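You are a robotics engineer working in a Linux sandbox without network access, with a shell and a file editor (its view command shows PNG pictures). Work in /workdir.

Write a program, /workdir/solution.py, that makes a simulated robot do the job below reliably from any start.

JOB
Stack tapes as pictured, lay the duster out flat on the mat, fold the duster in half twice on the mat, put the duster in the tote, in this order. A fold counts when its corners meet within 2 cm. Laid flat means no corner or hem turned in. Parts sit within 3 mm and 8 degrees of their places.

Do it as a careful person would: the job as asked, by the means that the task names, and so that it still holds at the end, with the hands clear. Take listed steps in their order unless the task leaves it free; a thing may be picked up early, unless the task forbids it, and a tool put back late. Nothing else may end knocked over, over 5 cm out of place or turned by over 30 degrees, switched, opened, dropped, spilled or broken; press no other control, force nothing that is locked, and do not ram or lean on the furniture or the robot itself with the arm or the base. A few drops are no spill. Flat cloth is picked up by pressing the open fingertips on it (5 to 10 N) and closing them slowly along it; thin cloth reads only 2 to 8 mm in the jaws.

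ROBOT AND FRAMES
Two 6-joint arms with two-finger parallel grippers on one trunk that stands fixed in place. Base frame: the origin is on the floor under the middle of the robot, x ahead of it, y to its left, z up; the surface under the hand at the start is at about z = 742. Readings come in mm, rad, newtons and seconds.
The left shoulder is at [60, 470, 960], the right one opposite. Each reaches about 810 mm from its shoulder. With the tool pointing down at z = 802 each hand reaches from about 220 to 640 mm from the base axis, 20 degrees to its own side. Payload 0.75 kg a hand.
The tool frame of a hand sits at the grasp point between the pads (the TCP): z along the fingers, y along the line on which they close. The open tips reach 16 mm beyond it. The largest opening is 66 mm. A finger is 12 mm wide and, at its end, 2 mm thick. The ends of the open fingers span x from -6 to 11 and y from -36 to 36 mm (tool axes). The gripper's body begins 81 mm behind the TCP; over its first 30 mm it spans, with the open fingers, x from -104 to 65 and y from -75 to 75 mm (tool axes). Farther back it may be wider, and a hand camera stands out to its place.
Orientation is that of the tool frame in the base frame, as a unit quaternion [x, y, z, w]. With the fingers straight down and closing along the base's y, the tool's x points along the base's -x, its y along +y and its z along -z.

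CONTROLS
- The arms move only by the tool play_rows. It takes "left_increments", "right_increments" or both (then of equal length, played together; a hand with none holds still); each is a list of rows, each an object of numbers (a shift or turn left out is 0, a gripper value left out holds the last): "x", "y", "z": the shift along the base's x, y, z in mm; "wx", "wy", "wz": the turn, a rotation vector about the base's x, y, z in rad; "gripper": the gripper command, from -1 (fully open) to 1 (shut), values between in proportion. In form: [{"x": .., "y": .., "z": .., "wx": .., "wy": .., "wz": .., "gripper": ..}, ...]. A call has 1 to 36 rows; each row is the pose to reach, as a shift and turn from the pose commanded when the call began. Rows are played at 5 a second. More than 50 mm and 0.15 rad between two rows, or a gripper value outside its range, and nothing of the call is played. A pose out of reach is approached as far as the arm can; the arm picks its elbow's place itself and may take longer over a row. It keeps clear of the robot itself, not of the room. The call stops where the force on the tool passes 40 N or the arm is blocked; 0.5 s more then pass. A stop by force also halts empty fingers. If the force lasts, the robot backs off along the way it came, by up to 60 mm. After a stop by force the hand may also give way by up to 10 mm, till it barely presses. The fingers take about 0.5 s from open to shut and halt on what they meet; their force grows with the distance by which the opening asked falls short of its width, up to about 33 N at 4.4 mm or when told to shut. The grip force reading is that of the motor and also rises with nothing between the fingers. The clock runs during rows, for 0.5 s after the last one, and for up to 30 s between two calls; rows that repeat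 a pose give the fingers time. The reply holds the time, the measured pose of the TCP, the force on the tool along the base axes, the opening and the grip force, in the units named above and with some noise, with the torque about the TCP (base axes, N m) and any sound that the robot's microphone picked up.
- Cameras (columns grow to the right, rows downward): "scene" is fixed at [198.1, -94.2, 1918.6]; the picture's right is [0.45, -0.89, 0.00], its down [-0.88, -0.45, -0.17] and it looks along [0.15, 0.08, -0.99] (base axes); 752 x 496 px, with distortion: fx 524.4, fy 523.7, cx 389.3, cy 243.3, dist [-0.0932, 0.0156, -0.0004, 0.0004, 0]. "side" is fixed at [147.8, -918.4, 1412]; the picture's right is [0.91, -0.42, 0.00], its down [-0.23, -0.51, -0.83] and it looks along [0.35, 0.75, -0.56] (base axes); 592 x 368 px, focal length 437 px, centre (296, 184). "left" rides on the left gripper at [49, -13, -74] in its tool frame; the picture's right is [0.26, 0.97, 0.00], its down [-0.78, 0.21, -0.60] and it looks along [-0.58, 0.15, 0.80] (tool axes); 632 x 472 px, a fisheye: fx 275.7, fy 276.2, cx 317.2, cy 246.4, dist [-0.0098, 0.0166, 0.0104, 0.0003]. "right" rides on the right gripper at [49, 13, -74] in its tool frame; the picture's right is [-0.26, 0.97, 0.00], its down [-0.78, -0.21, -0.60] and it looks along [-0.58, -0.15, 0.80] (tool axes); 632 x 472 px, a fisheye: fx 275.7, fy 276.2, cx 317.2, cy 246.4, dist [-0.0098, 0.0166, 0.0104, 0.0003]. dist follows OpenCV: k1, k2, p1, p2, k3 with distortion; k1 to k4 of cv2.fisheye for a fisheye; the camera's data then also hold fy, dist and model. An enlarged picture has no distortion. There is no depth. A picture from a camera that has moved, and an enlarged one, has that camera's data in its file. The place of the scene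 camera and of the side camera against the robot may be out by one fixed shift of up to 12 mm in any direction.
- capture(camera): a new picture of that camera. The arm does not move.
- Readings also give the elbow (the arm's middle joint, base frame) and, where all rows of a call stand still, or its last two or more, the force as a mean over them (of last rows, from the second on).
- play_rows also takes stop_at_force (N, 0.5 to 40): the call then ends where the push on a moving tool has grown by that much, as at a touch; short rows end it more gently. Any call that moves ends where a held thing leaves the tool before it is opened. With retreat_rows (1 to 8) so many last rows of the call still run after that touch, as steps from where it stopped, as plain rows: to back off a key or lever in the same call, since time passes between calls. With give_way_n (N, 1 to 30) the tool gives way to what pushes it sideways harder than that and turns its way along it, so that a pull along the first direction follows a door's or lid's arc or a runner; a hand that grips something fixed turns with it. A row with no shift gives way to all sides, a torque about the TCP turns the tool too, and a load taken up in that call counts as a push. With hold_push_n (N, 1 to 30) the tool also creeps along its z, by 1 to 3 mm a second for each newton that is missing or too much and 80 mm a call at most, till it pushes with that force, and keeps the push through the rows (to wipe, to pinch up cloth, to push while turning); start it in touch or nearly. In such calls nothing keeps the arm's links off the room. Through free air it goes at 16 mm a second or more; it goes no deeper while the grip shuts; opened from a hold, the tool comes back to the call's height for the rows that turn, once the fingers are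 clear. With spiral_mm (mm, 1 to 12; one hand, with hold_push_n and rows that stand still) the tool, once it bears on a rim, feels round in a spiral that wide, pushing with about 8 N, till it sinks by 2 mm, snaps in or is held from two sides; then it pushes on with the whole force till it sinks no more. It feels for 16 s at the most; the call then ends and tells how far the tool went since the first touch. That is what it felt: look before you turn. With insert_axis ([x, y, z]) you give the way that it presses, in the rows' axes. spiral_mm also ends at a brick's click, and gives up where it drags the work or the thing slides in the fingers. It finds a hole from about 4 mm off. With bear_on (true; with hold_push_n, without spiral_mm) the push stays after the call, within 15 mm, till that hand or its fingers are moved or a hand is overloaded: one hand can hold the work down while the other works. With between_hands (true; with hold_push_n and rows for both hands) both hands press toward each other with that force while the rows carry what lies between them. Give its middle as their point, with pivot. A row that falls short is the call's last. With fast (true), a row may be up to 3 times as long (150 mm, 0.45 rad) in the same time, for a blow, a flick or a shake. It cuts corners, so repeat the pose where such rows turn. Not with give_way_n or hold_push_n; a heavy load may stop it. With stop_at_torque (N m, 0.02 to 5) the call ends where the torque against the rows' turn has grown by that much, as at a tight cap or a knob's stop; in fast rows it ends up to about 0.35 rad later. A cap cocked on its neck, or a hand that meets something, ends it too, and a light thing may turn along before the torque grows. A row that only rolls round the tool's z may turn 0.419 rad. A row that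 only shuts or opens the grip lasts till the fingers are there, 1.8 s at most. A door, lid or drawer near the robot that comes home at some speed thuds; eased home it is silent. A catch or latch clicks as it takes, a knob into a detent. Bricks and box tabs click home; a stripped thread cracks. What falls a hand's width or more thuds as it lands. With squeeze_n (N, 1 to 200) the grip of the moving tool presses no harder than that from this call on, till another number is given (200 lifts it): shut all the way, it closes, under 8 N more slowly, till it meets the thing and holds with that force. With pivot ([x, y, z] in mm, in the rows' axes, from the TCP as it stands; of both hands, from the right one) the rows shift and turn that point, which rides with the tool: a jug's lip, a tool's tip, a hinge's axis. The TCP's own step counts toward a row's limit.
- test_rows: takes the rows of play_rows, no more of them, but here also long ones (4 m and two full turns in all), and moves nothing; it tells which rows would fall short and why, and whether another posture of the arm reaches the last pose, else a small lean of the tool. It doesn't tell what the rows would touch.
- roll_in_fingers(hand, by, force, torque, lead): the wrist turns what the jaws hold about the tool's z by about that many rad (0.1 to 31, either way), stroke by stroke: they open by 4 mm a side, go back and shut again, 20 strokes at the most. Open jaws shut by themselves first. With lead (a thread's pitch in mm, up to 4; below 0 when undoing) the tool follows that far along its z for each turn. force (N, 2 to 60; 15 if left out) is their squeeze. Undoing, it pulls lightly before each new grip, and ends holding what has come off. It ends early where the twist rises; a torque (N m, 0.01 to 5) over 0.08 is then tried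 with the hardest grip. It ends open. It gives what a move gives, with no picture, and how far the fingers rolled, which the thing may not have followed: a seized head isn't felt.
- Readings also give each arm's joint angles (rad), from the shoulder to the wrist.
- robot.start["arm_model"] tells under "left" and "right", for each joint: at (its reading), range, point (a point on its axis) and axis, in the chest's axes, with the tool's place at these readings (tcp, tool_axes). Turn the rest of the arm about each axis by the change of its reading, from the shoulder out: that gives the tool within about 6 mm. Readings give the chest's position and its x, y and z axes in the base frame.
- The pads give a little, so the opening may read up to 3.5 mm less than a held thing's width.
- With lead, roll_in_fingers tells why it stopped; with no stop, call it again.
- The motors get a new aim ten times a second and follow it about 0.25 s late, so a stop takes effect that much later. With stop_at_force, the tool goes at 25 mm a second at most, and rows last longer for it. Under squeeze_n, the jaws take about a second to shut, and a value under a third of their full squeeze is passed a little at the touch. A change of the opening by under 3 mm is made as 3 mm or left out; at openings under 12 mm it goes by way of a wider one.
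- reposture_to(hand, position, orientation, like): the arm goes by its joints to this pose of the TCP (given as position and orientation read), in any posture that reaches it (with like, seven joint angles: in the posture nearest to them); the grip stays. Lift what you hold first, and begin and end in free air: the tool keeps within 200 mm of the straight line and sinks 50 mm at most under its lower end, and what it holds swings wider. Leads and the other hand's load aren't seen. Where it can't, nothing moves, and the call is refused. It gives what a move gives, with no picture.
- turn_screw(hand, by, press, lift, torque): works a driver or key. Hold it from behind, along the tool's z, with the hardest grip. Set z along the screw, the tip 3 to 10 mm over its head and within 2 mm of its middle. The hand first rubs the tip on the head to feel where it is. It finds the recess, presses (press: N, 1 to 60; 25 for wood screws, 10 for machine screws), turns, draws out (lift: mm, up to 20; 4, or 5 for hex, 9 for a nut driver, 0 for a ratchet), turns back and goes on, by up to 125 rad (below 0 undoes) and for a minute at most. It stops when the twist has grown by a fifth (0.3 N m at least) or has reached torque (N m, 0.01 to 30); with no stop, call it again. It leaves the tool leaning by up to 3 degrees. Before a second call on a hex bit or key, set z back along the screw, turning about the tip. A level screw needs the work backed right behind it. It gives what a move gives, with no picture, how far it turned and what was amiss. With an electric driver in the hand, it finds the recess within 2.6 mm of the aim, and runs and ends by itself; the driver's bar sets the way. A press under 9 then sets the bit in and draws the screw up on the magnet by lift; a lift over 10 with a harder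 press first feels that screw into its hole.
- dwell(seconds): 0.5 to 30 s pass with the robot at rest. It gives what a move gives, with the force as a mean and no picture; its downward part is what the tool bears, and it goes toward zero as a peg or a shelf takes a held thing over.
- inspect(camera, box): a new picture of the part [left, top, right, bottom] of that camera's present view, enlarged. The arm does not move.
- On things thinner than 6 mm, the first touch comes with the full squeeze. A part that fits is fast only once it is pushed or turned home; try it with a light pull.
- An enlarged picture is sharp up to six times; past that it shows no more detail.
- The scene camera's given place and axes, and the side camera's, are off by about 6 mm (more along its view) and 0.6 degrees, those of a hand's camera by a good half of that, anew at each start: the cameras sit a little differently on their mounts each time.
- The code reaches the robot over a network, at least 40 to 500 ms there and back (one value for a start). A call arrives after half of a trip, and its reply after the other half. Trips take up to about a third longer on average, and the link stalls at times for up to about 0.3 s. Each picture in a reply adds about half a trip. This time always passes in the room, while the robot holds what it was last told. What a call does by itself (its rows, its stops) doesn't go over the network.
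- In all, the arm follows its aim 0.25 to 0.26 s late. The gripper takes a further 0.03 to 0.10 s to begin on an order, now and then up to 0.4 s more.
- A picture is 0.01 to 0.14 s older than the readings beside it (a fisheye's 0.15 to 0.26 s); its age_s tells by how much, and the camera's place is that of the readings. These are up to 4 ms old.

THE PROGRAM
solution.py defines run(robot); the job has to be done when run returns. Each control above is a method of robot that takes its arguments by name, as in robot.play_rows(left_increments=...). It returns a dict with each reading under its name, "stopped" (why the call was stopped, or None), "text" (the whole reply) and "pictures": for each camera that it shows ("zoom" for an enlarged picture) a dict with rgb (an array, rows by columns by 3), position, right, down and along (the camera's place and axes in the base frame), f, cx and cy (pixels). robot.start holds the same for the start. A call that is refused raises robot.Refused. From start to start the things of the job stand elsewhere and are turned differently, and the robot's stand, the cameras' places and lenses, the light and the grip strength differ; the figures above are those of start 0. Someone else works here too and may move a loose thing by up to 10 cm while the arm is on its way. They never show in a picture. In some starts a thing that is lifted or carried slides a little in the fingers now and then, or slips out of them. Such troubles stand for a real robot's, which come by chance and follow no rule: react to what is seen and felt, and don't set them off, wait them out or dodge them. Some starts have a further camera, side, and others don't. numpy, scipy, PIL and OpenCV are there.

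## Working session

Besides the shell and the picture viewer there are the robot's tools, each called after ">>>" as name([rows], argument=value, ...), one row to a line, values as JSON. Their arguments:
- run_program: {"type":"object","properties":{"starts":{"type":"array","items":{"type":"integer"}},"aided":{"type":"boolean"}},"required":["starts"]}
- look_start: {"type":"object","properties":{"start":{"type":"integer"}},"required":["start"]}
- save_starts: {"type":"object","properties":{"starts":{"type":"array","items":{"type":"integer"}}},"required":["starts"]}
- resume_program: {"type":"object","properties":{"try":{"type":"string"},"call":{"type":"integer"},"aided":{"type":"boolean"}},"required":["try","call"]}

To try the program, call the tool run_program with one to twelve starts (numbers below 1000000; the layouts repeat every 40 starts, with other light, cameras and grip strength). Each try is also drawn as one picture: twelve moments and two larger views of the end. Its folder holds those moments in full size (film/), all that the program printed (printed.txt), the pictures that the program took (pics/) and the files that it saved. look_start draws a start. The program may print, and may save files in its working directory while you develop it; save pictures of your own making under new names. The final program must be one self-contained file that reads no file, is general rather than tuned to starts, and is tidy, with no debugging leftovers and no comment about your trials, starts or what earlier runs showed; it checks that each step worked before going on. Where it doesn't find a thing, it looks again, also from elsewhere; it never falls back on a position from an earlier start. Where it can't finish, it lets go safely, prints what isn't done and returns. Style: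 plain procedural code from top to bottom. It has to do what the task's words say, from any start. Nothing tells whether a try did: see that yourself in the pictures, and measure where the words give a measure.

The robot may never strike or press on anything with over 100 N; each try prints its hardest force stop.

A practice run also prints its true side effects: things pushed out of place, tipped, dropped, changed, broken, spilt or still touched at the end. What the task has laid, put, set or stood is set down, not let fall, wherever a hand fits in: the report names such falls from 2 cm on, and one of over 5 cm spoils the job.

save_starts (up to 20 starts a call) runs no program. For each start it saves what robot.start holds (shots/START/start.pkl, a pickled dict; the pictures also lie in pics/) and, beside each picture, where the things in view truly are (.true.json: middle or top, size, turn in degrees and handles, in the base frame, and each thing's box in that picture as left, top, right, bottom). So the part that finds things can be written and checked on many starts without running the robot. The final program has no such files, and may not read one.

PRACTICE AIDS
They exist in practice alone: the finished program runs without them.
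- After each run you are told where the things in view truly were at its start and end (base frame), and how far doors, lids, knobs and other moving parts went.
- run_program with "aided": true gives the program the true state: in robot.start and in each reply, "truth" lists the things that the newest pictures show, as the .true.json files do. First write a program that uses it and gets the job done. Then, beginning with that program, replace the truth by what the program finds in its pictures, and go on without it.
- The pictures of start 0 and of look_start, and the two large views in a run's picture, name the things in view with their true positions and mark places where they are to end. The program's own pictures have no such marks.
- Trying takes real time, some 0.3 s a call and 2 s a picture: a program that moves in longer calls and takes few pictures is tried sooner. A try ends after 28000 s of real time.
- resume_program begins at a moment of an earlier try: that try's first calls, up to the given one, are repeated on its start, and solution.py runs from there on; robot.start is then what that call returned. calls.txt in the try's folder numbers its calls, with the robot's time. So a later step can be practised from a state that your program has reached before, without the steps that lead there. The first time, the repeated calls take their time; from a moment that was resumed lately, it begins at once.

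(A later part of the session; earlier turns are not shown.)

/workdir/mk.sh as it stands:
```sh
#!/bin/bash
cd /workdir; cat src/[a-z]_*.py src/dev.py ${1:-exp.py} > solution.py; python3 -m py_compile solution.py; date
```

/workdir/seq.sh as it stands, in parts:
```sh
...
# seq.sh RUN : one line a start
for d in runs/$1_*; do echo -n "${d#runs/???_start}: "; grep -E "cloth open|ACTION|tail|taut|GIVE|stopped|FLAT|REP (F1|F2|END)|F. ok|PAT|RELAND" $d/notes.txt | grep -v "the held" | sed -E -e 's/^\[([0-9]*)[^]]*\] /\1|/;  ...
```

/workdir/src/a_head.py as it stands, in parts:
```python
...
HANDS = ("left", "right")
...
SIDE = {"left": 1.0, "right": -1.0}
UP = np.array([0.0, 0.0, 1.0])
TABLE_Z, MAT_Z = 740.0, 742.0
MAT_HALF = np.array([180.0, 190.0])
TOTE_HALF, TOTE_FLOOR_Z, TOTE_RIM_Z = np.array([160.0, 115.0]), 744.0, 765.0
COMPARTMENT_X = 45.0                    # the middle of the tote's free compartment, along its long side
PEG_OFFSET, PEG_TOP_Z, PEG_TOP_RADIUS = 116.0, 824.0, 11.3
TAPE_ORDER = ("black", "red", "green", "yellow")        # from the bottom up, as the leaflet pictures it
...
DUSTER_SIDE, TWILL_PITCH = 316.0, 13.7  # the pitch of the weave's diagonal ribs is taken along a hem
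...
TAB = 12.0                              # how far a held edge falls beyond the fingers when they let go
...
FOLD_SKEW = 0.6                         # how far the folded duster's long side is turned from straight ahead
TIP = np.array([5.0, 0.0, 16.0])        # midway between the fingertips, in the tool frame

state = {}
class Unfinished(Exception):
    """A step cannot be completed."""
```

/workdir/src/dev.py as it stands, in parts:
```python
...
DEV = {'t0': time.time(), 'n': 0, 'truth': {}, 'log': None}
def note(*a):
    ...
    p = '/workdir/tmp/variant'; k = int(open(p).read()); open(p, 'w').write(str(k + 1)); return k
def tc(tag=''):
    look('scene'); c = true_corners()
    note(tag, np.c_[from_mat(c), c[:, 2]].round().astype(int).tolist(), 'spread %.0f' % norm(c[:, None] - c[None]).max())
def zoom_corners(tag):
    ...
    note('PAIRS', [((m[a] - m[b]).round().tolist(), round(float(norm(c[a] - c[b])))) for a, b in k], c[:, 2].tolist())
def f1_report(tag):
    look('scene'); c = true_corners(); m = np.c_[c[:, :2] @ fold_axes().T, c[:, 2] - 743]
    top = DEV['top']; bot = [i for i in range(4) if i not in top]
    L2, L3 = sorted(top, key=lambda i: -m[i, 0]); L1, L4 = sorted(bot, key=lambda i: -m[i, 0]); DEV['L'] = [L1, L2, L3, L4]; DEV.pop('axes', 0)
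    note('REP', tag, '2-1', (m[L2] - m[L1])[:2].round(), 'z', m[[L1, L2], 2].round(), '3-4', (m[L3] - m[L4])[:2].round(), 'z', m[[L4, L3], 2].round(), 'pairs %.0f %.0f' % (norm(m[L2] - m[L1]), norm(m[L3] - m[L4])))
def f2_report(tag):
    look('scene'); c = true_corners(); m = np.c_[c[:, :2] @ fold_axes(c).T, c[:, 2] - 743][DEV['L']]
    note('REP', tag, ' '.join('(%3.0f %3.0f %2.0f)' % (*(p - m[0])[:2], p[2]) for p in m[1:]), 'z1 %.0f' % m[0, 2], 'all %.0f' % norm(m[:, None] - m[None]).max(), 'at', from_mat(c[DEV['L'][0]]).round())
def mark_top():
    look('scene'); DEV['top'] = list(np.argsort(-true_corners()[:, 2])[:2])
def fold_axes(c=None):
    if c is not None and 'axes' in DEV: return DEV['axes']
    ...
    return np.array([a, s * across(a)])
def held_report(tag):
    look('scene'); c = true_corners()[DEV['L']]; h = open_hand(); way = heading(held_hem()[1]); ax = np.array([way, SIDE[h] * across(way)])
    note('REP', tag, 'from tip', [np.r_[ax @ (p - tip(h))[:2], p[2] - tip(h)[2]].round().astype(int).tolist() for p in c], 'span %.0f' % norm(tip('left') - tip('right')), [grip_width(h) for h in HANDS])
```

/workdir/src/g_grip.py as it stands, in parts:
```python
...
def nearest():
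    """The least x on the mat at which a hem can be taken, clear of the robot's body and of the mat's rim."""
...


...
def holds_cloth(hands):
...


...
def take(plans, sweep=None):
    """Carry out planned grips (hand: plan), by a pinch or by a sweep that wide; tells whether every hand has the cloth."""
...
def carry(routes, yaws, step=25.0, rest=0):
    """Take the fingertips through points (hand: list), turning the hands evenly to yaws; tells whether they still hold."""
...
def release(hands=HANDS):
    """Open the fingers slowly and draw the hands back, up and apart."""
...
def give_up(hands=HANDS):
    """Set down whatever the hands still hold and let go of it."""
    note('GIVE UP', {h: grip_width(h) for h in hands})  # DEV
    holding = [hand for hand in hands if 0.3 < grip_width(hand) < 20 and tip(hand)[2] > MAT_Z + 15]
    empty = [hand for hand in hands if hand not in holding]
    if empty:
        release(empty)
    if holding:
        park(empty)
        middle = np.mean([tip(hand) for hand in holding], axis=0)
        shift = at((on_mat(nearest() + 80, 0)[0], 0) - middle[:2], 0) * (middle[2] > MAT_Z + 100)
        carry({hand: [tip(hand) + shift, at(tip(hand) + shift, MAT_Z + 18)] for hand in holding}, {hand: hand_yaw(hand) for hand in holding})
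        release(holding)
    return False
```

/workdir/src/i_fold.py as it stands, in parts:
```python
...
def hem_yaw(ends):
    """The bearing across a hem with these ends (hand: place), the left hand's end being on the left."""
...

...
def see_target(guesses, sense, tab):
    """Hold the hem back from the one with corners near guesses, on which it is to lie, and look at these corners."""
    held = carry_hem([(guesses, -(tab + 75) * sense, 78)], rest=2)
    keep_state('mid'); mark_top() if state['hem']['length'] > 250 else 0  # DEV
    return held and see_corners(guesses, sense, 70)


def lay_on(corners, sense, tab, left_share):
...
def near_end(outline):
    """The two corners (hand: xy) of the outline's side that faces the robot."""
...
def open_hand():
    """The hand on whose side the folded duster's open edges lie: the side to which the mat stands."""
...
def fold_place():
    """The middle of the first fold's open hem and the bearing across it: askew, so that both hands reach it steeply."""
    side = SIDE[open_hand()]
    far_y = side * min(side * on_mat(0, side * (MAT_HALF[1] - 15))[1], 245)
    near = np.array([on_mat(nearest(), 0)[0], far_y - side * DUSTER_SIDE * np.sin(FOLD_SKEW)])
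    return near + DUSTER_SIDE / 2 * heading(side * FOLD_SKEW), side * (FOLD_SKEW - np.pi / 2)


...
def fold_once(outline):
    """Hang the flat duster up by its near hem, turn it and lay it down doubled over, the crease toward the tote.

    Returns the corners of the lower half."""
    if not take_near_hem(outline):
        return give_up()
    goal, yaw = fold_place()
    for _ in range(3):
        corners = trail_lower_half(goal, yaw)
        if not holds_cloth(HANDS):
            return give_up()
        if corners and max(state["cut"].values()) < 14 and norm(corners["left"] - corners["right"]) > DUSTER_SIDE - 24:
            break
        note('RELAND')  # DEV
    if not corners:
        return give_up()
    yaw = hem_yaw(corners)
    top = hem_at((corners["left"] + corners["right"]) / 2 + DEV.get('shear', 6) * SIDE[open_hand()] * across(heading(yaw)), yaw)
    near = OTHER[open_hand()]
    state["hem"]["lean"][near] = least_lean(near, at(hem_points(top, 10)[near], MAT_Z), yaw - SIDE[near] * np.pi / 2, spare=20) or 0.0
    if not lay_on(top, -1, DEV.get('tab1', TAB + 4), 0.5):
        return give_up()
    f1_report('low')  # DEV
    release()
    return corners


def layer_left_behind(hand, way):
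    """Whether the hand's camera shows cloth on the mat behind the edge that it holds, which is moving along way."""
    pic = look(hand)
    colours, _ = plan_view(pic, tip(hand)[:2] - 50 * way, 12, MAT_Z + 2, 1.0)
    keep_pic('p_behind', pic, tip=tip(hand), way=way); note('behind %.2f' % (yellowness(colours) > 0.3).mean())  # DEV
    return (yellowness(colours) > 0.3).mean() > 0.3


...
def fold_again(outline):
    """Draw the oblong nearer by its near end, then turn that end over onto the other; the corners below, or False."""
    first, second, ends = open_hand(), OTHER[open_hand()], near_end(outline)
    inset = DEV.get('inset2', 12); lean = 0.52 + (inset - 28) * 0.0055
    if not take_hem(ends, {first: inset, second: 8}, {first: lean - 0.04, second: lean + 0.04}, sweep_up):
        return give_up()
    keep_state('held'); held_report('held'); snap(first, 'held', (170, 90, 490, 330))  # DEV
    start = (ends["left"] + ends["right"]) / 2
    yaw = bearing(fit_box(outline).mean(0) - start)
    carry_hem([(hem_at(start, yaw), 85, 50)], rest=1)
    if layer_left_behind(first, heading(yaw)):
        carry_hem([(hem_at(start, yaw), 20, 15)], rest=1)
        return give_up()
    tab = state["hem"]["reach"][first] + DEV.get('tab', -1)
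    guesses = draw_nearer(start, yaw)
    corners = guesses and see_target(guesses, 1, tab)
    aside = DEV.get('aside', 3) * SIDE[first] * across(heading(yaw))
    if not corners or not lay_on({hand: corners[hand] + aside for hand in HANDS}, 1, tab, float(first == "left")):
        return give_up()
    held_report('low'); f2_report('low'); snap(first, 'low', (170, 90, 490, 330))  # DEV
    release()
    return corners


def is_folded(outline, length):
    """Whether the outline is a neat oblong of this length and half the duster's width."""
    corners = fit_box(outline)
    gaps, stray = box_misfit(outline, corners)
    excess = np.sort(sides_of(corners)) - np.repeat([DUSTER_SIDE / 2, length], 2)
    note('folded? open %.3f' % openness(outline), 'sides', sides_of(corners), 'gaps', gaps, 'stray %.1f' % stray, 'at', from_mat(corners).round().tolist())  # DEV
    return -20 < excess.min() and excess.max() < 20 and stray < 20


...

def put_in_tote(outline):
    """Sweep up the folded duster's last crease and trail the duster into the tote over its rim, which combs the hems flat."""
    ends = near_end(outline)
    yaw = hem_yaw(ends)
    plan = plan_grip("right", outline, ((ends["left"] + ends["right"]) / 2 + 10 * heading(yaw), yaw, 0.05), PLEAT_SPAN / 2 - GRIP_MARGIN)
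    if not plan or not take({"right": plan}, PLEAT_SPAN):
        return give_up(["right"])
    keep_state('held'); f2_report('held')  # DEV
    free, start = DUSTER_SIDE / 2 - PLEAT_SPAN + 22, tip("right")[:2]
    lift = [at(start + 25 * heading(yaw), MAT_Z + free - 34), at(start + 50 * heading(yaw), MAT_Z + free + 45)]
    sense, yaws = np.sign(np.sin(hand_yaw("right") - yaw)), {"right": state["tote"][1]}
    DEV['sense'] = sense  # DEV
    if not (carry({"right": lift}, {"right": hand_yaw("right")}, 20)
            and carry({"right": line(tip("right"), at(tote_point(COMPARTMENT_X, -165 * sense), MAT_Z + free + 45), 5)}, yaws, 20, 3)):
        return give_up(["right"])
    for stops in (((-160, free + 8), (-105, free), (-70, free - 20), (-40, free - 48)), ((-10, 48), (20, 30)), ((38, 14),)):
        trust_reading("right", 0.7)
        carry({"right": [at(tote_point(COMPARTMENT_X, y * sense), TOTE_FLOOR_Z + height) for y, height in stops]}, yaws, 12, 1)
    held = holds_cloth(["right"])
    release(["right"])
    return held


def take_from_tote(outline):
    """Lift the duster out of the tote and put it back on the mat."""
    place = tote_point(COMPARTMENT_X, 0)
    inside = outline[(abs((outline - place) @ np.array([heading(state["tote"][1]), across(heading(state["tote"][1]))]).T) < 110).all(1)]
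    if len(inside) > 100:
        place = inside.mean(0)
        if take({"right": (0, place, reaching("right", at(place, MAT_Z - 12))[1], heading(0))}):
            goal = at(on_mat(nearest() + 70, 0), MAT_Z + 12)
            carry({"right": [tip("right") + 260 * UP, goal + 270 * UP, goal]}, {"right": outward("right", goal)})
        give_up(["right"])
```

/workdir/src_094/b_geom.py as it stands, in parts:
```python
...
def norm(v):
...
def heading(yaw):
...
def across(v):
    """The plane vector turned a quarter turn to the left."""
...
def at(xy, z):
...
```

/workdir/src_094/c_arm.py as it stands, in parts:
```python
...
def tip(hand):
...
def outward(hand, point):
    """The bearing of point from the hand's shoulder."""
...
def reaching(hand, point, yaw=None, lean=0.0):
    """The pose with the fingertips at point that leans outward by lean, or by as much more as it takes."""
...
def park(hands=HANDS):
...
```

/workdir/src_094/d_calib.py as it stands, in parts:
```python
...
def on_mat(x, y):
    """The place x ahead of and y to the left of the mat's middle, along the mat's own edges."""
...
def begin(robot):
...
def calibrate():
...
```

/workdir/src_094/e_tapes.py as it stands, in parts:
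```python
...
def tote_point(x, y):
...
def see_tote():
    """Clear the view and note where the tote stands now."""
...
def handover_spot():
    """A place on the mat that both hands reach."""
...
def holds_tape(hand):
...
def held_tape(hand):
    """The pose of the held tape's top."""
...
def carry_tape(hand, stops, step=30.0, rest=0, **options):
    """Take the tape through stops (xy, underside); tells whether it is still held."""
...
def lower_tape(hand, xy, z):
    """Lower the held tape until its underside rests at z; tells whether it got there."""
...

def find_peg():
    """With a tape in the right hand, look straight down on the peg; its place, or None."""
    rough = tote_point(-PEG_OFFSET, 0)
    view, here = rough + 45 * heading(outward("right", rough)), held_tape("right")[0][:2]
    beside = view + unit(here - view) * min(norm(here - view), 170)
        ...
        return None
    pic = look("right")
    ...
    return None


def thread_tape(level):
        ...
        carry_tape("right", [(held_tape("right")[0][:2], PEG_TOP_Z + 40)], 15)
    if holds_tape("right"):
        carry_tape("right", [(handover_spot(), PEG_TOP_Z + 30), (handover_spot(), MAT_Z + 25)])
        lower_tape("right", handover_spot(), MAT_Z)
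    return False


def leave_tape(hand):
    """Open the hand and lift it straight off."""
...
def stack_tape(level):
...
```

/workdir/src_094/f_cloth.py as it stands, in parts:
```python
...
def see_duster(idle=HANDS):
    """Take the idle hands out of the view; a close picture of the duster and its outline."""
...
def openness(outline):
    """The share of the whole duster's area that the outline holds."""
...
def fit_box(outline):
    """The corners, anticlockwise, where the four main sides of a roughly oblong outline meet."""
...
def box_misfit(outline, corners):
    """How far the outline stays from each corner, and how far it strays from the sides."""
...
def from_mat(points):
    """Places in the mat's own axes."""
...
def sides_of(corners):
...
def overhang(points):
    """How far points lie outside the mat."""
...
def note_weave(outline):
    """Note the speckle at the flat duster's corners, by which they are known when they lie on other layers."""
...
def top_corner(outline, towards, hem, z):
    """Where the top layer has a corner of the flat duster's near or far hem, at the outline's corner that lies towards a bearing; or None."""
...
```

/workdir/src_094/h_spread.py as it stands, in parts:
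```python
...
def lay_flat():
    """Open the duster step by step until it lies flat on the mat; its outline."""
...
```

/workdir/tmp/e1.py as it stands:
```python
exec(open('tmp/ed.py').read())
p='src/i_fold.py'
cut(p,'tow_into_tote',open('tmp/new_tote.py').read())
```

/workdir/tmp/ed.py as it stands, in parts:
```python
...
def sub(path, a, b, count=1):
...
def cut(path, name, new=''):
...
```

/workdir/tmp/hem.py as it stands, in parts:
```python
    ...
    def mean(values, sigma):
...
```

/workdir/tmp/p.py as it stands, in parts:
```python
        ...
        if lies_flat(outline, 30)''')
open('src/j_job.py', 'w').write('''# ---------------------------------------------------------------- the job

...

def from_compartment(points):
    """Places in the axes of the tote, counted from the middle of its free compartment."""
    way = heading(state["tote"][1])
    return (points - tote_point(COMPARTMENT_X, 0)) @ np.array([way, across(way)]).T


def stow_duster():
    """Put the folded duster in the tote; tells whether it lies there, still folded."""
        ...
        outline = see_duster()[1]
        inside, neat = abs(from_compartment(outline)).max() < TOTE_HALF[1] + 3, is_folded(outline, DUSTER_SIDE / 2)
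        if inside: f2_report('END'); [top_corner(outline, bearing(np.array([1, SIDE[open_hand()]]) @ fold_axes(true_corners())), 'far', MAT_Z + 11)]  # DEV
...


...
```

```bash
cd /workdir && cat > src/j_job.py <<'EOF'
# ---------------------------------------------------------------- the job

def is_oblong(outline, length, under, over):
    """Whether the outline is an oblong of this length and half the duster's width, no side being so much under or over."""
    corners = fit_box(outline)
    excess = np.sort(sides_of(corners)) - np.repeat([DUSTER_SIDE / 2, length], 2)
    note('folded? open %.3f' % openness(outline), 'sides', sides_of(corners), 'stray %.1f' % box_misfit(outline, corners)[1], 'at', from_mat(corners).round().tolist())  # DEV
    return -under < excess.min() and excess.max() < over and box_misfit(outline, corners)[1] < under


def corners_meet(outline, towards, hem, layers, below=None):
    """Whether the corners that lie stacked towards a bearing meet: the top one, those that stick out, and one seen below."""
    top = top_corner(outline, towards, hem, MAT_Z + 1 + 2 * layers)
    if top is None:
        note('SEEN no top')  # DEV
        return False
    points = np.array([top] + [outline[(outline @ heading(towards + aside)).argmax()] for aside in (-0.4, 0.4)])
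    note('SEEN spread %.0f' % norm(points[:, None] - points).max(), 'below', below is not None and norm(points - below).round())  # DEV
    return norm(points[:, None] - points).max() < MEET and (below is None or norm(points - below).max() < MEET + 3)


def is_folded_once(outline, yaw, below):
    """Whether the duster lies smoothly in half, its open hem facing against yaw."""
    return (is_oblong(outline, DUSTER_SIDE, 15, 12) and openness(outline) > 0.48
            and all(corners_meet(outline, yaw + SIDE[hand] * 0.75 * np.pi, "near", 2, below.get(hand)) for hand in HANDS))


def corners_all_meet(outline, yaw, below=None):
    """Whether all four corners of the duster meet, its last crease facing against yaw."""
    return corners_meet(outline, yaw + SIDE[open_hand()] * np.pi / 4, "far", 4, below)


def fold_twice(outline):
    """Fold the flat duster twice; tells whether its corners meet."""
    note_weave(outline)
    tc('FLAT')  # DEV
    below = fold_once(outline)
    if not below:
        return False
    yaw, outline = hem_yaw(below), see_duster()[1]
    f1_report('F1') if 'duster' in DEV['truth'] else 0  # DEV
    for _ in range(3):
        if not is_folded_once(outline, yaw, below):
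            break
        below, outline = fold_again(outline) or {}, see_duster()[1]
        if below:
            f2_report('F2') if 'duster' in DEV['truth'] else 0  # DEV
            return is_oblong(outline, DUSTER_SIDE / 2, 17, 10) and corners_all_meet(outline, hem_yaw(below), below[open_hand()])
    return False


def lies_in_tote(outline):
    way = heading(state["tote"][1])
    return abs((outline - tote_point(COMPARTMENT_X, 0)) @ np.array([way, across(way)]).T).max() < TOTE_HALF[1] + 3


def stow_duster():
    """Put the folded duster in the tote; tells whether it lies in there, and whether its corners still meet."""
    see_tote()
    outline = see_duster()[1]
    for _ in range(3):
        yaw = put_in_tote(outline)
        see_tote()
        outline = see_duster()[1]
        if lies_in_tote(outline):
            f2_report('END') if 'duster' in DEV['truth'] else 0  # DEV
            return True, bool(yaw is not None and is_oblong(outline, DUSTER_SIDE / 2, 25, 12) and corners_all_meet(outline, yaw))
        if overhang(outline.mean(0)) > 0:
            break
        if not (is_oblong(outline, DUSTER_SIDE / 2, 17, 10) and corners_all_meet(outline, hem_yaw(near_end(outline)))):
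            break
    return False, False


def fold_and_stow(steps):
    """Lay the duster flat, fold it and put it in the tote, starting afresh where it goes askew; steps lists what is left."""
    all_steps, stowed = list(steps), 0
    for attempts_left in range(FOLD_ATTEMPTS - 1, -1, -1):
        steps[:] = all_steps
        take_from_tote()
        outline = lay_flat()
        steps.pop(0)
        if not fold_twice(outline):
            note('F. ok False')  # DEV
            continue
        steps.pop(0)
        inside, neat = stow_duster()
        note('STOW', inside, neat)  # DEV
        stowed += inside
        if inside and (neat or stowed == 3 or attempts_left < 3):
            steps[:] = [] if neat else ["keep the duster's corners within 2 cm of each other in the tote"]
            return
        if time.time() - DEV['t0'] > DEV.get('limit2', 1e9): return  # DEV


def let_go():
    """Set down what the hands hold and take them clear."""
    for hand in HANDS:
        if holds_tape(hand) and "held" in state:
            put_tape_down(hand)
            leave_tape(hand)
    holding = [hand for hand in HANDS if holds_cloth([hand])]
    if holding:
        give_up(holding)
    park()


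def run(robot):
    steps = ["stack the tapes", "lay the duster flat", "fold the duster twice", "put the duster in the tote"]
    begin(robot)
    try:
        calibrate()
        for level in range(len(TAPE_ORDER)):
            stack_tape(level)
        steps.pop(0)
        fold_and_stow(steps)
    except (Unfinished, robot.Refused) as trouble:
        print("Stopped:", trouble)
        try:
            let_go()
        except robot.Refused as refusal:
            print("The hands could not be taken clear:", refusal)
    print("Not done: " + "; ".join(steps) if steps else "Done: the tapes are stacked and the folded duster is in the tote.")


EOF
python3 - <<'EOF'
exec(open('tmp/ed.py').read())
f='src/i_fold.py'
cut(f,'is_folded')
sub(f,"(MAT_HALF[1] - 15))[1], 245)","(MAT_HALF[1] - 27))[1], 245)")
sub(f,"DEV.get('shear', 6)","DEV.get('shear', 11)")
sub(f,"DEV.get('tab1', TAB + 4)","DEV.get('tab1', TAB + 3)")
sub(f,"DEV.get('tab', -1)","DEV.get('tab', -5)")
sub(f,"DEV.get('aside', 3)","DEV.get('aside', 4)")
sub(f,"> 0.3).mean() > 0.3","> 0.3).mean() > 0.1")
sub(f,'''which combs the hems flat."""''','''which combs the hems flat.

    Returns the bearing from that crease into the duster, or None if it was not carried there."""''')
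sub(f,'''PLEAT_SPAN):
        return give_up(["right"])''','''PLEAT_SPAN):
        return give_up(["right"])''')
sub(f,'''    return held

''','''    return state["tote"][1] - sense * np.pi / 2 if held else None

''')
cut(f,'take_from_tote','''def take_from_tote():
    """If the duster lies in the tote or on its rim, lift it back onto the mat."""
    for _ in range(4):
        see_tote()
        outline = see_duster()[1]
        inside = outline[abs(from_compartment(outline)).max(1) < TOTE_HALF[1] - 5]
        if len(inside) < 200:
            return
        place = inside.mean(0)
        if take({"right": (0, place, reaching("right", at(place, MAT_Z - 12))[1], heading(0))}):
            goal = at(on_mat(nearest() + 70, 30), MAT_Z + 12)
            carry({"right": [tip("right") + 320 * UP, goal + 330 * UP, goal]}, {"right": outward("right", goal)})
        give_up(["right"])
    raise Unfinished("the duster could not be taken back out of the tote")


''')
sub(f,'''def put_in_tote(outline):''','''def from_compartment(points):
    """Places in the axes of the tote, counted from the middle of its free compartment."""
    way = heading(state["tote"][1])
    return (points - tote_point(COMPARTMENT_X, 0)) @ np.array([way, across(way)]).T


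def put_in_tote(outline):''')
cut('src/j_job.py','lies_in_tote')
sub('src/j_job.py','lies_in_tote(outline)','abs(from_compartment(outline)).max() < TOTE_HALF[1] + 3')
sub('src/g_grip.py','''        release(holding)
    return False
''','''        release(holding)
''')
sub('src/a_head.py','TIP = np','''MEET = 20.0                             # how close the corners of a fold have to lie
FOLD_ATTEMPTS = 8
TIP = np''')
f='src/e_tapes.py'
sub(f,'''    if holds_tape("right"):
        carry_tape("right", [(handover_spot(), PEG_TOP_Z + 30), (handover_spot(), MAT_Z + 25)])
        lower_tape("right", handover_spot(), MAT_Z)
    return False
''','''    if holds_tape("right"):
        put_tape_down("right")
    return False
''')
sub(f,'''def find_peg():''','''def put_tape_down(hand):
    """Set the held tape down on the mat, coming from above."""
    here, spot = held_tape(hand)[0][:2], handover_spot()
    if carry_tape(hand, [(here, PEG_TOP_Z + 30), (spot, PEG_TOP_Z + 30), (spot, MAT_Z + 25)]):
        lower_tape(hand, spot, MAT_Z)


def find_peg():''')
f='src/dev.py'
sub(f,"def tc(tag=''):\n","def tc(tag=''):\n    if 'duster' not in DEV['truth']: return\n")
sub(f,"def f1_report(tag):\n","def f1_report(tag):\n    if 'duster' not in DEV['truth']: return\n")
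sub(f,"def f2_report(tag):\n","def f2_report(tag):\n    if 'duster' not in DEV['truth']: return\n")
sub(f,"def mark_top():\n","def mark_top():\n    if 'duster' not in DEV['truth']: return\n")
sub(f,"def held_report(tag):\n","def held_report(tag):\n    if 'duster' not in DEV['truth']: return\n")
open('full.py','w').write('''real_run = run
@guarded
def run(robot):
    DEV['limit'] = 2300; DEV['limit2'] = 1800
    real_run(robot)
''')
EOF
grep -n "give_up" src/*.py | grep -v "return give_up\|^src/[a-z_]*.py:[0-9]*: *give_up"; ./mk.sh full.py; python3 chk.py 1
```

```text
src/g_grip.py:252:def give_up(hands=HANDS):
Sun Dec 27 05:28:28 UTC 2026
unused local in Spy {'__getattr__', '__init__'}
unused {'log_pinch', 'zoom_corners', 'os', 'TABLE_Z', 'load_state', 'named_corners', 'sys', 'short_end', 'pairs', 'probe', 'cal_report', 'variant'}
```

>>> run_program(starts=[80,81,83,84,85,86,87,88,89,92,93,97], aided=true)

```text
start 80: the program ran to its end; ended at 810 s after 446 calls; force stops 0; side effects: none; picture: runs/102_start80/film.png
truly, at the start (base frame, mm): black tape roll middle [372.0, 129.0, 749.0], turned 34.0 degrees; red tape roll middle [277.0, 145.0, 749.0], turned 92.0 degrees; green tape roll middle [330.0, 399.0, 749.0], turned 91.0 degrees; yellow tape roll middle [356.0, 279.0, 749.0], turned -162.0 degrees; duster middle [538.0, 201.0, 758.0], its own corners [[592.0, 240.0, 741.0], [631.0, 175.0, 754.0], [463.0, 193.0, 741.0], [465.0, 296.0, 741.0]], 26% lying open; mat top [418.0, -118.0, 742.0], turned -90.0 degrees; tote top [463.0, -453.0, 744.0], turned -90.0 degrees
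truly, at the end (base frame, mm): black tape roll middle [302.0, -453.0, 753.0], turned -39.0 degrees; red tape roll middle [301.0, -453.0, 772.0], turned 26.0 degrees; green tape roll middle [302.0, -453.0, 791.0], turned -15.0 degrees; yellow tape roll middle [303.0, -453.0, 810.0], turned 100.0 degrees; duster middle [487.0, -12.0, 745.0], its own corners [[483.0, -207.0, 743.0], [449.0, -22.0, 747.0], [538.0, 210.0, 747.0], [320.0, 7.0, 761.0]], 65% lying open; mat top [418.0, -118.0, 742.0], turned -90.0 degrees; tote top [463.0, -453.0, 744.0], turned -90.0 degrees; tote middle [418.0, -453.0, 782.0], turned -90.0 degrees; wire hank middle [295.0, -931.0, 753.0], turned 90.0 degrees
Stopped: the duster could not be laid flat
Not done: lay the duster flat; fold the duster twice; put the duster in the tote

start 81: the program ran to its end; ended at 855 s after 520 calls; force stops 0; side effects: none; picture: runs/102_start81/film.png
truly, at the start (base frame, mm): black tape roll middle [525.0, 412.0, 749.0], turned 58.0 degrees; red tape roll middle [343.0, 210.0, 749.0], turned 155.0 degrees; green tape roll middle [319.0, 369.0, 749.0], turned -18.0 degrees; yellow tape roll middle [419.0, 346.0, 749.0], turned -157.0 degrees; duster middle [616.0, 268.0, 756.0], its own corners [[679.0, 279.0, 741.0], [691.0, 197.0, 753.0], [553.0, 296.0, 741.0], [586.0, 368.0, 741.0]], 26% lying open; mat top [468.0, -68.0, 742.0], turned -90.0 degrees; tote top [513.0, -403.0, 744.0], turned -90.0 degrees; tote middle [468.0, -403.0, 782.0], turned -90.0 degrees
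truly, at the end (base frame, mm): black tape roll middle [353.0, -403.0, 753.0], turned -38.0 degrees; red tape roll middle [352.0, -403.0, 772.0], turned 88.0 degrees; green tape roll middle [353.0, -403.0, 791.0], turned -101.0 degrees; yellow tape roll middle [352.0, -404.0, 810.0], turned 124.0 degrees; duster middle [474.0, -89.0, 746.0], its own corners [[348.0, -37.0, 743.0], [315.0, -58.0, 750.0], [564.0, -235.0, 748.0], [557.0, -236.0, 743.0]], 49% lying open; mat top [468.0, -68.0, 742.0], turned -90.0 degrees; tote top [513.0, -403.0, 744.0], turned -90.0 degrees; tote middle [468.0, -403.0, 782.0], turned -90.0 degrees; wire hank middle [345.0, -881.0, 753.0], turned 90.0 degrees
Stopped: the duster could not be laid flat
Not done: lay the duster flat; fold the duster twice; put the duster in the tote

start 83: the program ran to its end; ended at 1006 s after 621 calls; force stops 0; side effects: none; picture: runs/102_start83/film.png
truly, at the start (base frame, mm): black tape roll middle [424.0, 278.0, 749.0], turned 124.0 degrees; red tape roll middle [339.0, 471.0, 749.0], turned -166.0 degrees; green tape roll middle [475.0, 504.0, 749.0], turned 110.0 degrees; yellow tape roll middle [316.0, 306.0, 749.0], turned 169.0 degrees; duster middle [578.0, 340.0, 758.0], its own corners [[629.0, 381.0, 741.0], [667.0, 300.0, 755.0], [513.0, 340.0, 741.0], [504.0, 439.0, 741.0]], 25% lying open; mat top [468.0, 32.0, 742.0], turned -90.0 degrees; tote top [513.0, -303.0, 744.0], turned -90.0 degrees; tote middle [468.0, -303.0, 782.0], turned -90.0 degrees
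truly, at the end (base frame, mm): black tape roll middle [353.0, -303.0, 753.0], turned 63.0 degrees; red tape roll middle [353.0, -303.0, 772.0], turned 107.0 degrees; green tape roll middle [352.0, -303.0, 791.0], turned 17.0 degrees; yellow tape roll middle [353.0, -304.0, 810.0], turned 112.0 degrees; duster middle [513.0, -302.0, 751.0], its own corners [[583.0, -371.0, 750.0], [586.0, -384.0, 749.0], [585.0, -374.0, 753.0], [586.0, -370.0, 750.0]], 25% lying open; mat top [468.0, 32.0, 742.0], turned -90.0 degrees; tote top [513.0, -303.0, 744.0], turned -90.0 degrees; wire hank middle [345.0, -781.0, 753.0], turned 90.0 degrees; wire hank middle [433.0, -824.0, 753.0], turned 90.0 degrees; wire hank middle [331.0, -868.0, 753.0], turned 90.0 degrees; tote middle [468.0, -303.0, 782.0], turned -90.0 degrees; wire hank middle [438.0, -923.0, 753.0], turned 90.0 degrees
Done: the tapes are stacked and the folded duster is in the tote.

start 84: the program ran to its end; ended at 795 s after 489 calls; force stops 1, the hardest at 52 N; side effects: none; picture: runs/102_start84/film.png
truly, at the start (base frame, mm): black tape roll middle [326.0, 465.0, 749.0], turned 93.0 degrees; red tape roll middle [407.0, 250.0, 749.0], turned -122.0 degrees; green tape roll middle [400.0, 370.0, 749.0], turned 99.0 degrees; yellow tape roll middle [307.0, 199.0, 751.0], turned -35.0 degrees; duster middle [594.0, 307.0, 758.0], its own corners [[643.0, 342.0, 741.0], [678.0, 277.0, 762.0], [496.0, 234.0, 741.0], [503.0, 389.0, 741.0]], 26% lying open; mat top [468.0, -18.0, 742.0], turned -90.0 degrees; tote top [513.0, -353.0, 744.0], turned -90.0 degrees; tote middle [468.0, -353.0, 782.0], turned -90.0 degrees
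truly, at the end (base frame, mm): black tape roll middle [353.0, -353.0, 753.0], turned -20.0 degrees; red tape roll middle [353.0, -354.0, 772.0], turned 172.0 degrees; green tape roll middle [353.0, -353.0, 791.0], turned 18.0 degrees; yellow tape roll middle [353.0, -353.0, 810.0], turned -82.0 degrees; duster middle [498.0, 26.0, 750.0], its own corners [[347.0, 10.0, 746.0], [526.0, -176.0, 743.0], [502.0, -53.0, 744.0], [546.0, 203.0, 752.0]], 46% lying open; mat top [468.0, -18.0, 742.0], turned -90.0 degrees; tote top [513.0, -353.0, 744.0], turned -90.0 degrees; wire hank middle [345.0, -831.0, 753.0], turned 90.0 degrees; tote middle [468.0, -353.0, 782.0], turned -90.0 degrees; wire hank middle [433.0, -874.0, 753.0], turned 90.0 degrees; wire hank middle [331.0, -918.0, 753.0], turned 90.0 degrees
Stopped: the duster could not be laid flat
Not done: lay the duster flat; fold the duster twice; put the duster in the tote

start 85: the program ran to its end; ended at 789 s after 483 calls; force stops 0; side effects: none; picture: runs/102_start85/film.png
truly, at the start (base frame, mm): black tape roll middle [407.0, 257.0, 749.0], turned 99.0 degrees; red tape roll middle [361.0, 141.0, 751.0], turned -82.0 degrees; green tape roll middle [315.0, 262.0, 749.0], turned -79.0 degrees; yellow tape roll middle [422.0, 347.0, 749.0], turned 127.0 degrees; duster middle [575.0, 336.0, 757.0], its own corners [[634.0, 350.0, 741.0], [635.0, 268.0, 762.0], [492.0, 344.0, 742.0], [531.0, 434.0, 741.0]], 26% lying open; mat top [468.0, -68.0, 742.0], turned -90.0 degrees; tote top [513.0, -403.0, 744.0], turned -90.0 degrees
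truly, at the end (base frame, mm): black tape roll middle [353.0, -403.0, 753.0], turned 29.0 degrees; red tape roll middle [353.0, -404.0, 772.0], turned -140.0 degrees; green tape roll middle [354.0, -403.0, 791.0], turned -146.0 degrees; yellow tape roll middle [352.0, -402.0, 810.0], turned -2.0 degrees; duster middle [566.0, 53.0, 753.0], its own corners [[584.0, -158.0, 759.0], [462.0, 119.0, 743.0], [523.0, 214.0, 742.0], [483.0, 97.0, 745.0]], 35% lying open; mat top [468.0, -68.0, 742.0], turned -90.0 degrees; tote top [513.0, -403.0, 744.0], turned -90.0 degrees; tote middle [468.0, -403.0, 782.0], turned -90.0 degrees; wire hank middle [345.0, -881.0, 753.0], turned 90.0 degrees; wire hank middle [433.0, -924.0, 753.0], turned 90.0 degrees
Stopped: the duster could not be laid flat
Not done: lay the duster flat; fold the duster twice; put the duster in the tote

start 86: the program ran to its end; ended at 787 s after 479 calls; force stops 1, the hardest at 49 N; side effects: none; picture: runs/102_start86/film.png
truly, at the start (base frame, mm): black tape roll middle [409.0, 356.0, 749.0], turned 82.0 degrees; red tape roll middle [339.0, 245.0, 751.0], turned 151.0 degrees; green tape roll middle [347.0, 522.0, 749.0], turned -6.0 degrees; yellow tape roll middle [300.0, 395.0, 749.0], turned 81.0 degrees; duster middle [617.0, 348.0, 757.0], its own corners [[662.0, 391.0, 741.0], [704.0, 312.0, 755.0], [519.0, 322.0, 741.0], [591.0, 463.0, 741.0]], 26% lying open; mat top [468.0, 32.0, 742.0], turned -90.0 degrees; tote top [513.0, -303.0, 744.0], turned -90.0 degrees; tote middle [468.0, -303.0, 782.0], turned -90.0 degrees
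truly, at the end (base frame, mm): black tape roll middle [353.0, -303.0, 753.0], turned 19.0 degrees; red tape roll middle [352.0, -303.0, 772.0], turned 101.0 degrees; green tape roll middle [353.0, -302.0, 791.0], turned -99.0 degrees; yellow tape roll middle [353.0, -303.0, 810.0], turned 13.0 degrees; duster middle [421.0, 0.0, 748.0], its own corners [[423.0, 103.0, 752.0], [426.0, 102.0, 758.0], [427.0, 103.0, 744.0], [435.0, 90.0, 744.0]], 26% lying open; mat top [468.0, 32.0, 742.0], turned -90.0 degrees; tote top [513.0, -303.0, 744.0], turned -90.0 degrees; wire hank middle [345.0, -781.0, 753.0], turned 90.0 degrees; wire hank middle [433.0, -824.0, 753.0], turned 90.0 degrees; wire hank middle [331.0, -868.0, 753.0], turned 90.0 degrees; tote middle [468.0, -303.0, 782.0], turned -90.0 degrees; wire hank middle [438.0, -923.0, 753.0], turned 90.0 degrees
Stopped: the duster could not be laid flat
Not done: lay the duster flat; fold the duster twice; put the duster in the tote

start 87: the program ran to its end; ended at 875 s after 523 calls; force stops 0; side effects: none; picture: runs/102_start87/film.png
truly, at the start (base frame, mm): black tape roll middle [424.0, 220.0, 749.0], turned -175.0 degrees; red tape roll middle [304.0, 242.0, 749.0], turned -93.0 degrees; green tape roll middle [349.0, 482.0, 749.0], turned -36.0 degrees; yellow tape roll middle [389.0, 306.0, 749.0], turned 105.0 degrees; duster middle [586.0, 324.0, 757.0], its own corners [[641.0, 347.0, 741.0], [661.0, 268.0, 751.0], [502.0, 335.0, 741.0], [563.0, 446.0, 741.0]], 27% lying open; mat top [468.0, -18.0, 742.0], turned -90.0 degrees; tote top [513.0, -353.0, 744.0], turned -90.0 degrees; tote middle [468.0, -353.0, 782.0], turned -90.0 degrees
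truly, at the end (base frame, mm): black tape roll middle [352.0, -353.0, 753.0], turned 123.0 degrees; red tape roll middle [352.0, -354.0, 772.0], turned -147.0 degrees; green tape roll middle [353.0, -354.0, 791.0], turned -137.0 degrees; yellow tape roll middle [351.0, -353.0, 810.0], turned 37.0 degrees; duster middle [500.0, -5.0, 747.0], its own corners [[325.0, 48.0, 751.0], [457.0, -206.0, 743.0], [467.0, -79.0, 743.0], [561.0, 151.0, 761.0]], 62% lying open; mat top [468.0, -18.0, 742.0], turned -90.0 degrees; tote top [513.0, -353.0, 744.0], turned -90.0 degrees; wire hank middle [345.0, -831.0, 753.0], turned 90.0 degrees; tote middle [468.0, -353.0, 782.0], turned -90.0 degrees; wire hank middle [433.0, -874.0, 753.0], turned 90.0 degrees; wire hank middle [331.0, -918.0, 753.0], turned 90.0 degrees
Stopped: the duster could not be laid flat
Not done: lay the duster flat; fold the duster twice; put the duster in the tote

start 88: the program ran to its end; ended at 903 s after 495 calls; force stops 0; side effects: none; picture: runs/102_start88/film.png
truly, at the start (base frame, mm): black tape roll middle [396.0, 115.0, 749.0], turned -11.0 degrees; red tape roll middle [309.0, 249.0, 749.0], turned 6.0 degrees; green tape roll middle [380.0, 397.0, 749.0], turned 81.0 degrees; yellow tape roll middle [308.0, 141.0, 749.0], turned -86.0 degrees; duster middle [532.0, 192.0, 757.0], its own corners [[586.0, 217.0, 741.0], [600.0, 140.0, 767.0], [443.0, 171.0, 742.0], [454.0, 286.0, 742.0]], 25% lying open; mat top [418.0, -118.0, 742.0], turned -90.0 degrees; tote top [463.0, -453.0, 744.0], turned -90.0 degrees; tote middle [418.0, -453.0, 782.0], turned -90.0 degrees; tote leaflet middle [808.0, -112.0, 873.0], turned -85.0 degrees
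truly, at the end (base frame, mm): black tape roll middle [303.0, -452.0, 753.0], turned -45.0 degrees; red tape roll middle [304.0, -453.0, 772.0], turned -76.0 degrees; green tape roll middle [303.0, -454.0, 791.0], turned -27.0 degrees; yellow tape roll middle [303.0, -453.0, 810.0], turned -156.0 degrees; duster middle [470.0, 42.0, 746.0], its own corners [[441.0, 255.0, 749.0], [278.0, 2.0, 743.0], [525.0, -171.0, 756.0], [463.0, 48.0, 753.0]], 71% lying open; mat top [418.0, -118.0, 742.0], turned -90.0 degrees; tote top [463.0, -453.0, 744.0], turned -90.0 degrees; tote middle [418.0, -453.0, 782.0], turned -90.0 degrees; wire hank middle [295.0, -931.0, 753.0], turned 90.0 degrees
Stopped: the duster could not be laid flat
Not done: lay the duster flat; fold the duster twice; put the duster in the tote

start 89: the program ran to its end; ended at 7 s after 5 calls; force stops 0; side effects: none; picture: runs/102_start89/film.png
truly, at the start (base frame, mm): black tape roll middle [408.0, 308.0, 749.0], turned 62.0 degrees; red tape roll middle [290.0, 178.0, 749.0], turned -19.0 degrees; green tape roll middle [427.0, 151.0, 750.0], turned -67.0 degrees; yellow tape roll middle [416.0, 431.0, 749.0], turned -74.0 degrees; duster middle [558.0, 332.0, 758.0], its own corners [[614.0, 348.0, 741.0], [622.0, 265.0, 758.0], [460.0, 333.0, 741.0], [478.0, 420.0, 741.0]], 26% lying open; mat top [468.0, -68.0, 742.0], turned -90.0 degrees; tote top [513.0, -403.0, 744.0], turned -90.0 degrees; tote middle [468.0, -403.0, 782.0], turned -90.0 degrees
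truly, at the end (base frame, mm): black tape roll middle [408.0, 308.0, 749.0], turned 62.0 degrees; red tape roll middle [290.0, 178.0, 749.0], turned -19.0 degrees; green tape roll middle [427.0, 151.0, 750.0], turned -67.0 degrees; yellow tape roll middle [416.0, 431.0, 749.0], turned -74.0 degrees; duster middle [558.0, 332.0, 758.0], its own corners [[614.0, 348.0, 741.0], [622.0, 265.0, 758.0], [460.0, 333.0, 741.0], [478.0, 420.0, 741.0]], 26% lying open; mat top [468.0, -68.0, 742.0], turned -90.0 degrees; tote top [513.0, -403.0, 744.0], turned -90.0 degrees; tote middle [468.0, -403.0, 782.0], turned -90.0 degrees; wire hank middle [345.0, -881.0, 753.0], turned 90.0 degrees
Stopped: the mat was not found
Not done: stack the tapes; lay the duster flat; fold the duster twice; put the duster in the tote

start 92: the program ran to its end; ended at 852 s after 478 calls; force stops 0; side effects: none; picture: runs/102_start92/film.png
truly, at the start (base frame, mm): black tape roll middle [418.0, 158.0, 749.0], turned -95.0 degrees; red tape roll middle [323.0, 193.0, 749.0], turned -99.0 degrees; green tape roll middle [319.0, 372.0, 749.0], turned 30.0 degrees; yellow tape roll middle [323.0, 277.0, 749.0], turned 84.0 degrees; duster middle [598.0, 290.0, 758.0], its own corners [[657.0, 317.0, 741.0], [683.0, 238.0, 753.0], [511.0, 287.0, 744.0], [510.0, 387.0, 741.0]], 28% lying open; mat top [468.0, -68.0, 742.0], turned -90.0 degrees; tote top [513.0, -403.0, 744.0], turned -90.0 degrees; tote middle [468.0, -403.0, 782.0], turned -90.0 degrees
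truly, at the end (base frame, mm): black tape roll middle [351.0, -403.0, 753.0], turned -159.0 degrees; red tape roll middle [352.0, -403.0, 772.0], turned -151.0 degrees; green tape roll middle [353.0, -402.0, 791.0], turned -60.0 degrees; yellow tape roll middle [353.0, -402.0, 810.0], turned 26.0 degrees; duster middle [459.0, -43.0, 743.0], its own corners [[602.0, 128.0, 743.0], [627.0, -187.0, 748.0], [319.0, -213.0, 749.0], [309.0, 100.0, 743.0]], 99% lying open; mat top [468.0, -68.0, 742.0], turned -90.0 degrees; tote top [513.0, -403.0, 744.0], turned -90.0 degrees; tote middle [468.0, -403.0, 782.0], turned -90.0 degrees; wire hank middle [345.0, -881.0, 753.0], turned 90.0 degrees; wire hank middle [433.0, -924.0, 753.0], turned 90.0 degrees
Stopped: the duster could not be laid flat
Not done: lay the duster flat; fold the duster twice; put the duster in the tote

start 93: the program ran to its end; ended at 743 s after 437 calls; force stops 0; side effects: none; picture: runs/102_start93/film.png
truly, at the start (base frame, mm): black tape roll middle [412.0, 227.0, 749.0], turned 94.0 degrees; red tape roll middle [323.0, 174.0, 749.0], turned 94.0 degrees; green tape roll middle [410.0, 355.0, 749.0], turned -158.0 degrees; yellow tape roll middle [321.0, 317.0, 749.0], turned 99.0 degrees; duster middle [587.0, 236.0, 759.0], its own corners [[645.0, 263.0, 741.0], [662.0, 181.0, 755.0], [499.0, 238.0, 741.0], [567.0, 354.0, 741.0]], 27% lying open; mat top [468.0, -68.0, 742.0], turned -90.0 degrees; tote top [513.0, -403.0, 744.0], turned -90.0 degrees; tote middle [468.0, -403.0, 782.0], turned -90.0 degrees
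truly, at the end (base frame, mm): black tape roll middle [352.0, -404.0, 753.0], turned 23.0 degrees; red tape roll middle [353.0, -403.0, 772.0], turned 36.0 degrees; green tape roll middle [353.0, -403.0, 791.0], turned 115.0 degrees; yellow tape roll middle [353.0, -403.0, 810.0], turned 24.0 degrees; duster middle [370.0, 335.0, 750.0], its own corners [[328.0, 230.0, 746.0], [357.0, 229.0, 746.0], [363.0, 251.0, 741.0], [358.0, 285.0, 741.0]], 28% lying open; mat top [468.0, -68.0, 742.0], turned -90.0 degrees; tote top [513.0, -403.0, 744.0], turned -90.0 degrees; tote middle [468.0, -403.0, 782.0], turned -90.0 degrees; wire hank middle [345.0, -881.0, 753.0], turned 90.0 degrees
Stopped: the duster could not be laid flat
Not done: lay the duster flat; fold the duster twice; put the duster in the tote

start 97: the program ran to its end; ended at 846 s after 482 calls; force stops 2, the hardest at 40 N; side effects: none; picture: runs/102_start97/film.png
truly, at the start (base frame, mm): black tape roll middle [472.0, 353.0, 749.0], turned 94.0 degrees; red tape roll middle [318.0, 240.0, 751.0], turned -121.0 degrees; green tape roll middle [433.0, 460.0, 749.0], turned 2.0 degrees; yellow tape roll middle [361.0, 374.0, 749.0], turned 111.0 degrees; duster middle [675.0, 379.0, 758.0], its own corners [[727.0, 413.0, 741.0], [758.0, 337.0, 754.0], [592.0, 381.0, 741.0], [600.0, 481.0, 741.0]], 25% lying open; mat top [518.0, 82.0, 742.0], turned -90.0 degrees; tote top [563.0, -253.0, 744.0], turned -90.0 degrees; tote middle [518.0, -253.0, 782.0], turned -90.0 degrees
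truly, at the end (base frame, mm): black tape roll middle [403.0, -252.0, 753.0], turned 24.0 degrees; red tape roll middle [403.0, -253.0, 772.0], turned -146.0 degrees; green tape roll middle [403.0, -253.0, 791.0], turned -70.0 degrees; yellow tape roll middle [403.0, -252.0, 810.0], turned 61.0 degrees; duster middle [531.0, 74.0, 747.0], its own corners [[358.0, 111.0, 745.0], [588.0, 289.0, 764.0], [449.0, 28.0, 750.0], [524.0, -107.0, 743.0]], 58% lying open; mat top [518.0, 82.0, 742.0], turned -90.0 degrees; tote top [563.0, -253.0, 744.0], turned -90.0 degrees; wire hank middle [395.0, -731.0, 753.0], turned 90.0 degrees; wire hank middle [381.0, -818.0, 753.0], turned 90.0 degrees; wire hank middle [483.0, -774.0, 753.0], turned 90.0 degrees; wire hank middle [386.0, -910.0, 753.0], turned 90.0 degrees
Stopped: the duster could not be laid flat
Not done: lay the duster flat; fold the duster twice; put the duster in the tote
```

```bash
cd /workdir && sed -i 's/REP (F1|F2|END)|F. ok|PAT|RELAND"/REP (F1|F2|END)|F. ok|PAT|RELAND|SEEN|STOW"/; s/s\/ACTION \/\/;/s\/ACTION \/\/; s\/SEEN spread ([0-9]*) below (.*)\/{\\1 \\2}\/;/' seq.sh && ./seq.sh 102 | sed -E 's/\. +/ /g; s/\.\]/]/g'
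```

```text
80: .25@179 .25@181 open .35@198 t340 S443T .30@240 open .32@257 t401 S373T .59@287 hem S201F .90@314 hem S243T .98@344 hem S177F .87@371 hem S217T .96@397 hem GU .96@404 open .40@420 t404 S362T .64@446 
81: .25@207 .25@209 open .44@227 t389 S371T .71@253 hem S247F .98@280 FLAT:441 GU F.F .42@313 .42@315 hem S186F .83@343 hem S242F .84@373 hem S259F .99@400 FLAT:444 .50@438 F1:10,9 {7 [10 8 6]} {14 [ 8 3 12]} GU .49@478 {2 False} {12 False} GU .48@515 F.F .48@518 .48@520 
83: .24@216 .24@218 open .36@238 t373 S359T .69@270 hem S217F .99@298 p9 1.00@315 FLAT:445 .50@356 F1:13,13 F.F .50@360 .50@362 open .36@380 t334 .38@385 t326 S343T .61@416 hem S248F 1.00@446 p12 1.00@460 FLAT:442 .51@499 F1:14,13 {8 [ 9 15 13]} {8 [12 7 7]} GU .49@537 {8 False} {12 False} .26@584 F2:17 {4 [6 3 6]} .26@589 .23@619 END:14 {8 False} STOW True True 
84: <l the force on> .26@176 .26@178 open .35@195 t375 GU .31@216 t380 S372T .37@244 hem GU .37@267 open GU .38@285 open .39@302 t433 S253T .98@330 p7 1.00@347 FLAT:440 .50@386 F1:16,24 {11 [10 4 3]} {18 [14 6 14]} .25@433 F2:168 SEEN no top F.F .25@438 .25@440 open .42@457 t385 S406T .46@489 
85: <r the force on> .25@179 .25@181 open .37@198 t303 S266T .59@222 hem S200F .90@248 hem S242T .98@274 FLAT:445 .50@313 F1:9,29 {9 [13 4 7]} {10 [ 6 4 12]} .25@361 F2:178 {21 [13 10 1]} F.F .25@366 .25@368 open .13@387 t175 .14@392 open .15@410 t186 .16@415 open GU .16@434 open .34@451 t317 .31@456 t316 S306T .35@483 
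86: <l the force on> .26@204 .26@206 open .37@223 t356 GU .33@244 t356 S380T .43@275 hem S378T .58@317 hem S226F .96@348 respread .99@374 p7 1.00@387 FLAT:443 .51@426 F1:14,12 {12 [10 3 4]} {11 [13 4 5]} .25@473 F2:21 F.F .25@477 .25@479 
87: .26@168 .26@170 open .41@188 t378 S374T .52@218 hem S286F .94@259 hem GU .95@282 respread .96@310 hem S232F 1.00@338 p15 1.00@355 p9 1.01@368 FLAT:445 .50@422 F1:8,13 {8 [7 5 3]} {4 [18 14 17]} .26@470 F2:183 F.F .26@474 .26@476 open .46@493 t401 S354T .62@523 
88: .25@197 .25@199 open GU .25@218 open .46@235 t403 S348T .55@261 hem GU .56@286 hem S227F .87@313 hem S248F .99@340 p8 .99@355 FLAT:441 .49@394 F1:16,16 {19 [14 9 13]} {14 [12 5 16]} .25@442 F2:153 F.F .25@446 .25@448 open .39@465 t331 S341T .71@495 
89: 
92: .28@228 .28@230 open .50@247 t404 S363T .59@276 hem S259F .83@309 hem S257F 1.00@334 p11 .98@351 respread .98@376 p10 .98@393 hem S263F 1.00@419 p11 .99@434 respread .99@461 p9 .99@478 
93: .26@169 .26@171 open .26@188 t258 .27@193 open .41@210 t352 GU .36@229 t398 S261T .97@255 respread .98@281 p9 .99@298 FLAT:448 RELAND .50@343 F1:16,16 {9 [12 7 5]} {15 [ 8 3 13]} .22@391 F2:195 F.F .22@395 .22@397 open GU .24@415 open .27@432 t184 .27@437 
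97: .24@225 .24@227 open .37@244 t395 S410T .48@273 hem S247F .97@300 respread .99@326 hem S237F .89@356 hem S210F .93@383 hem S204F .87@411 hem S172F <r the force on> <r the arm was > <r the force on> <r the arm was > <r the arm was > <r the arm was > .31@438 open .63@456 t417 S378T .58@482 grep: runs/102_start89/notes.txt: No such file or directory
```

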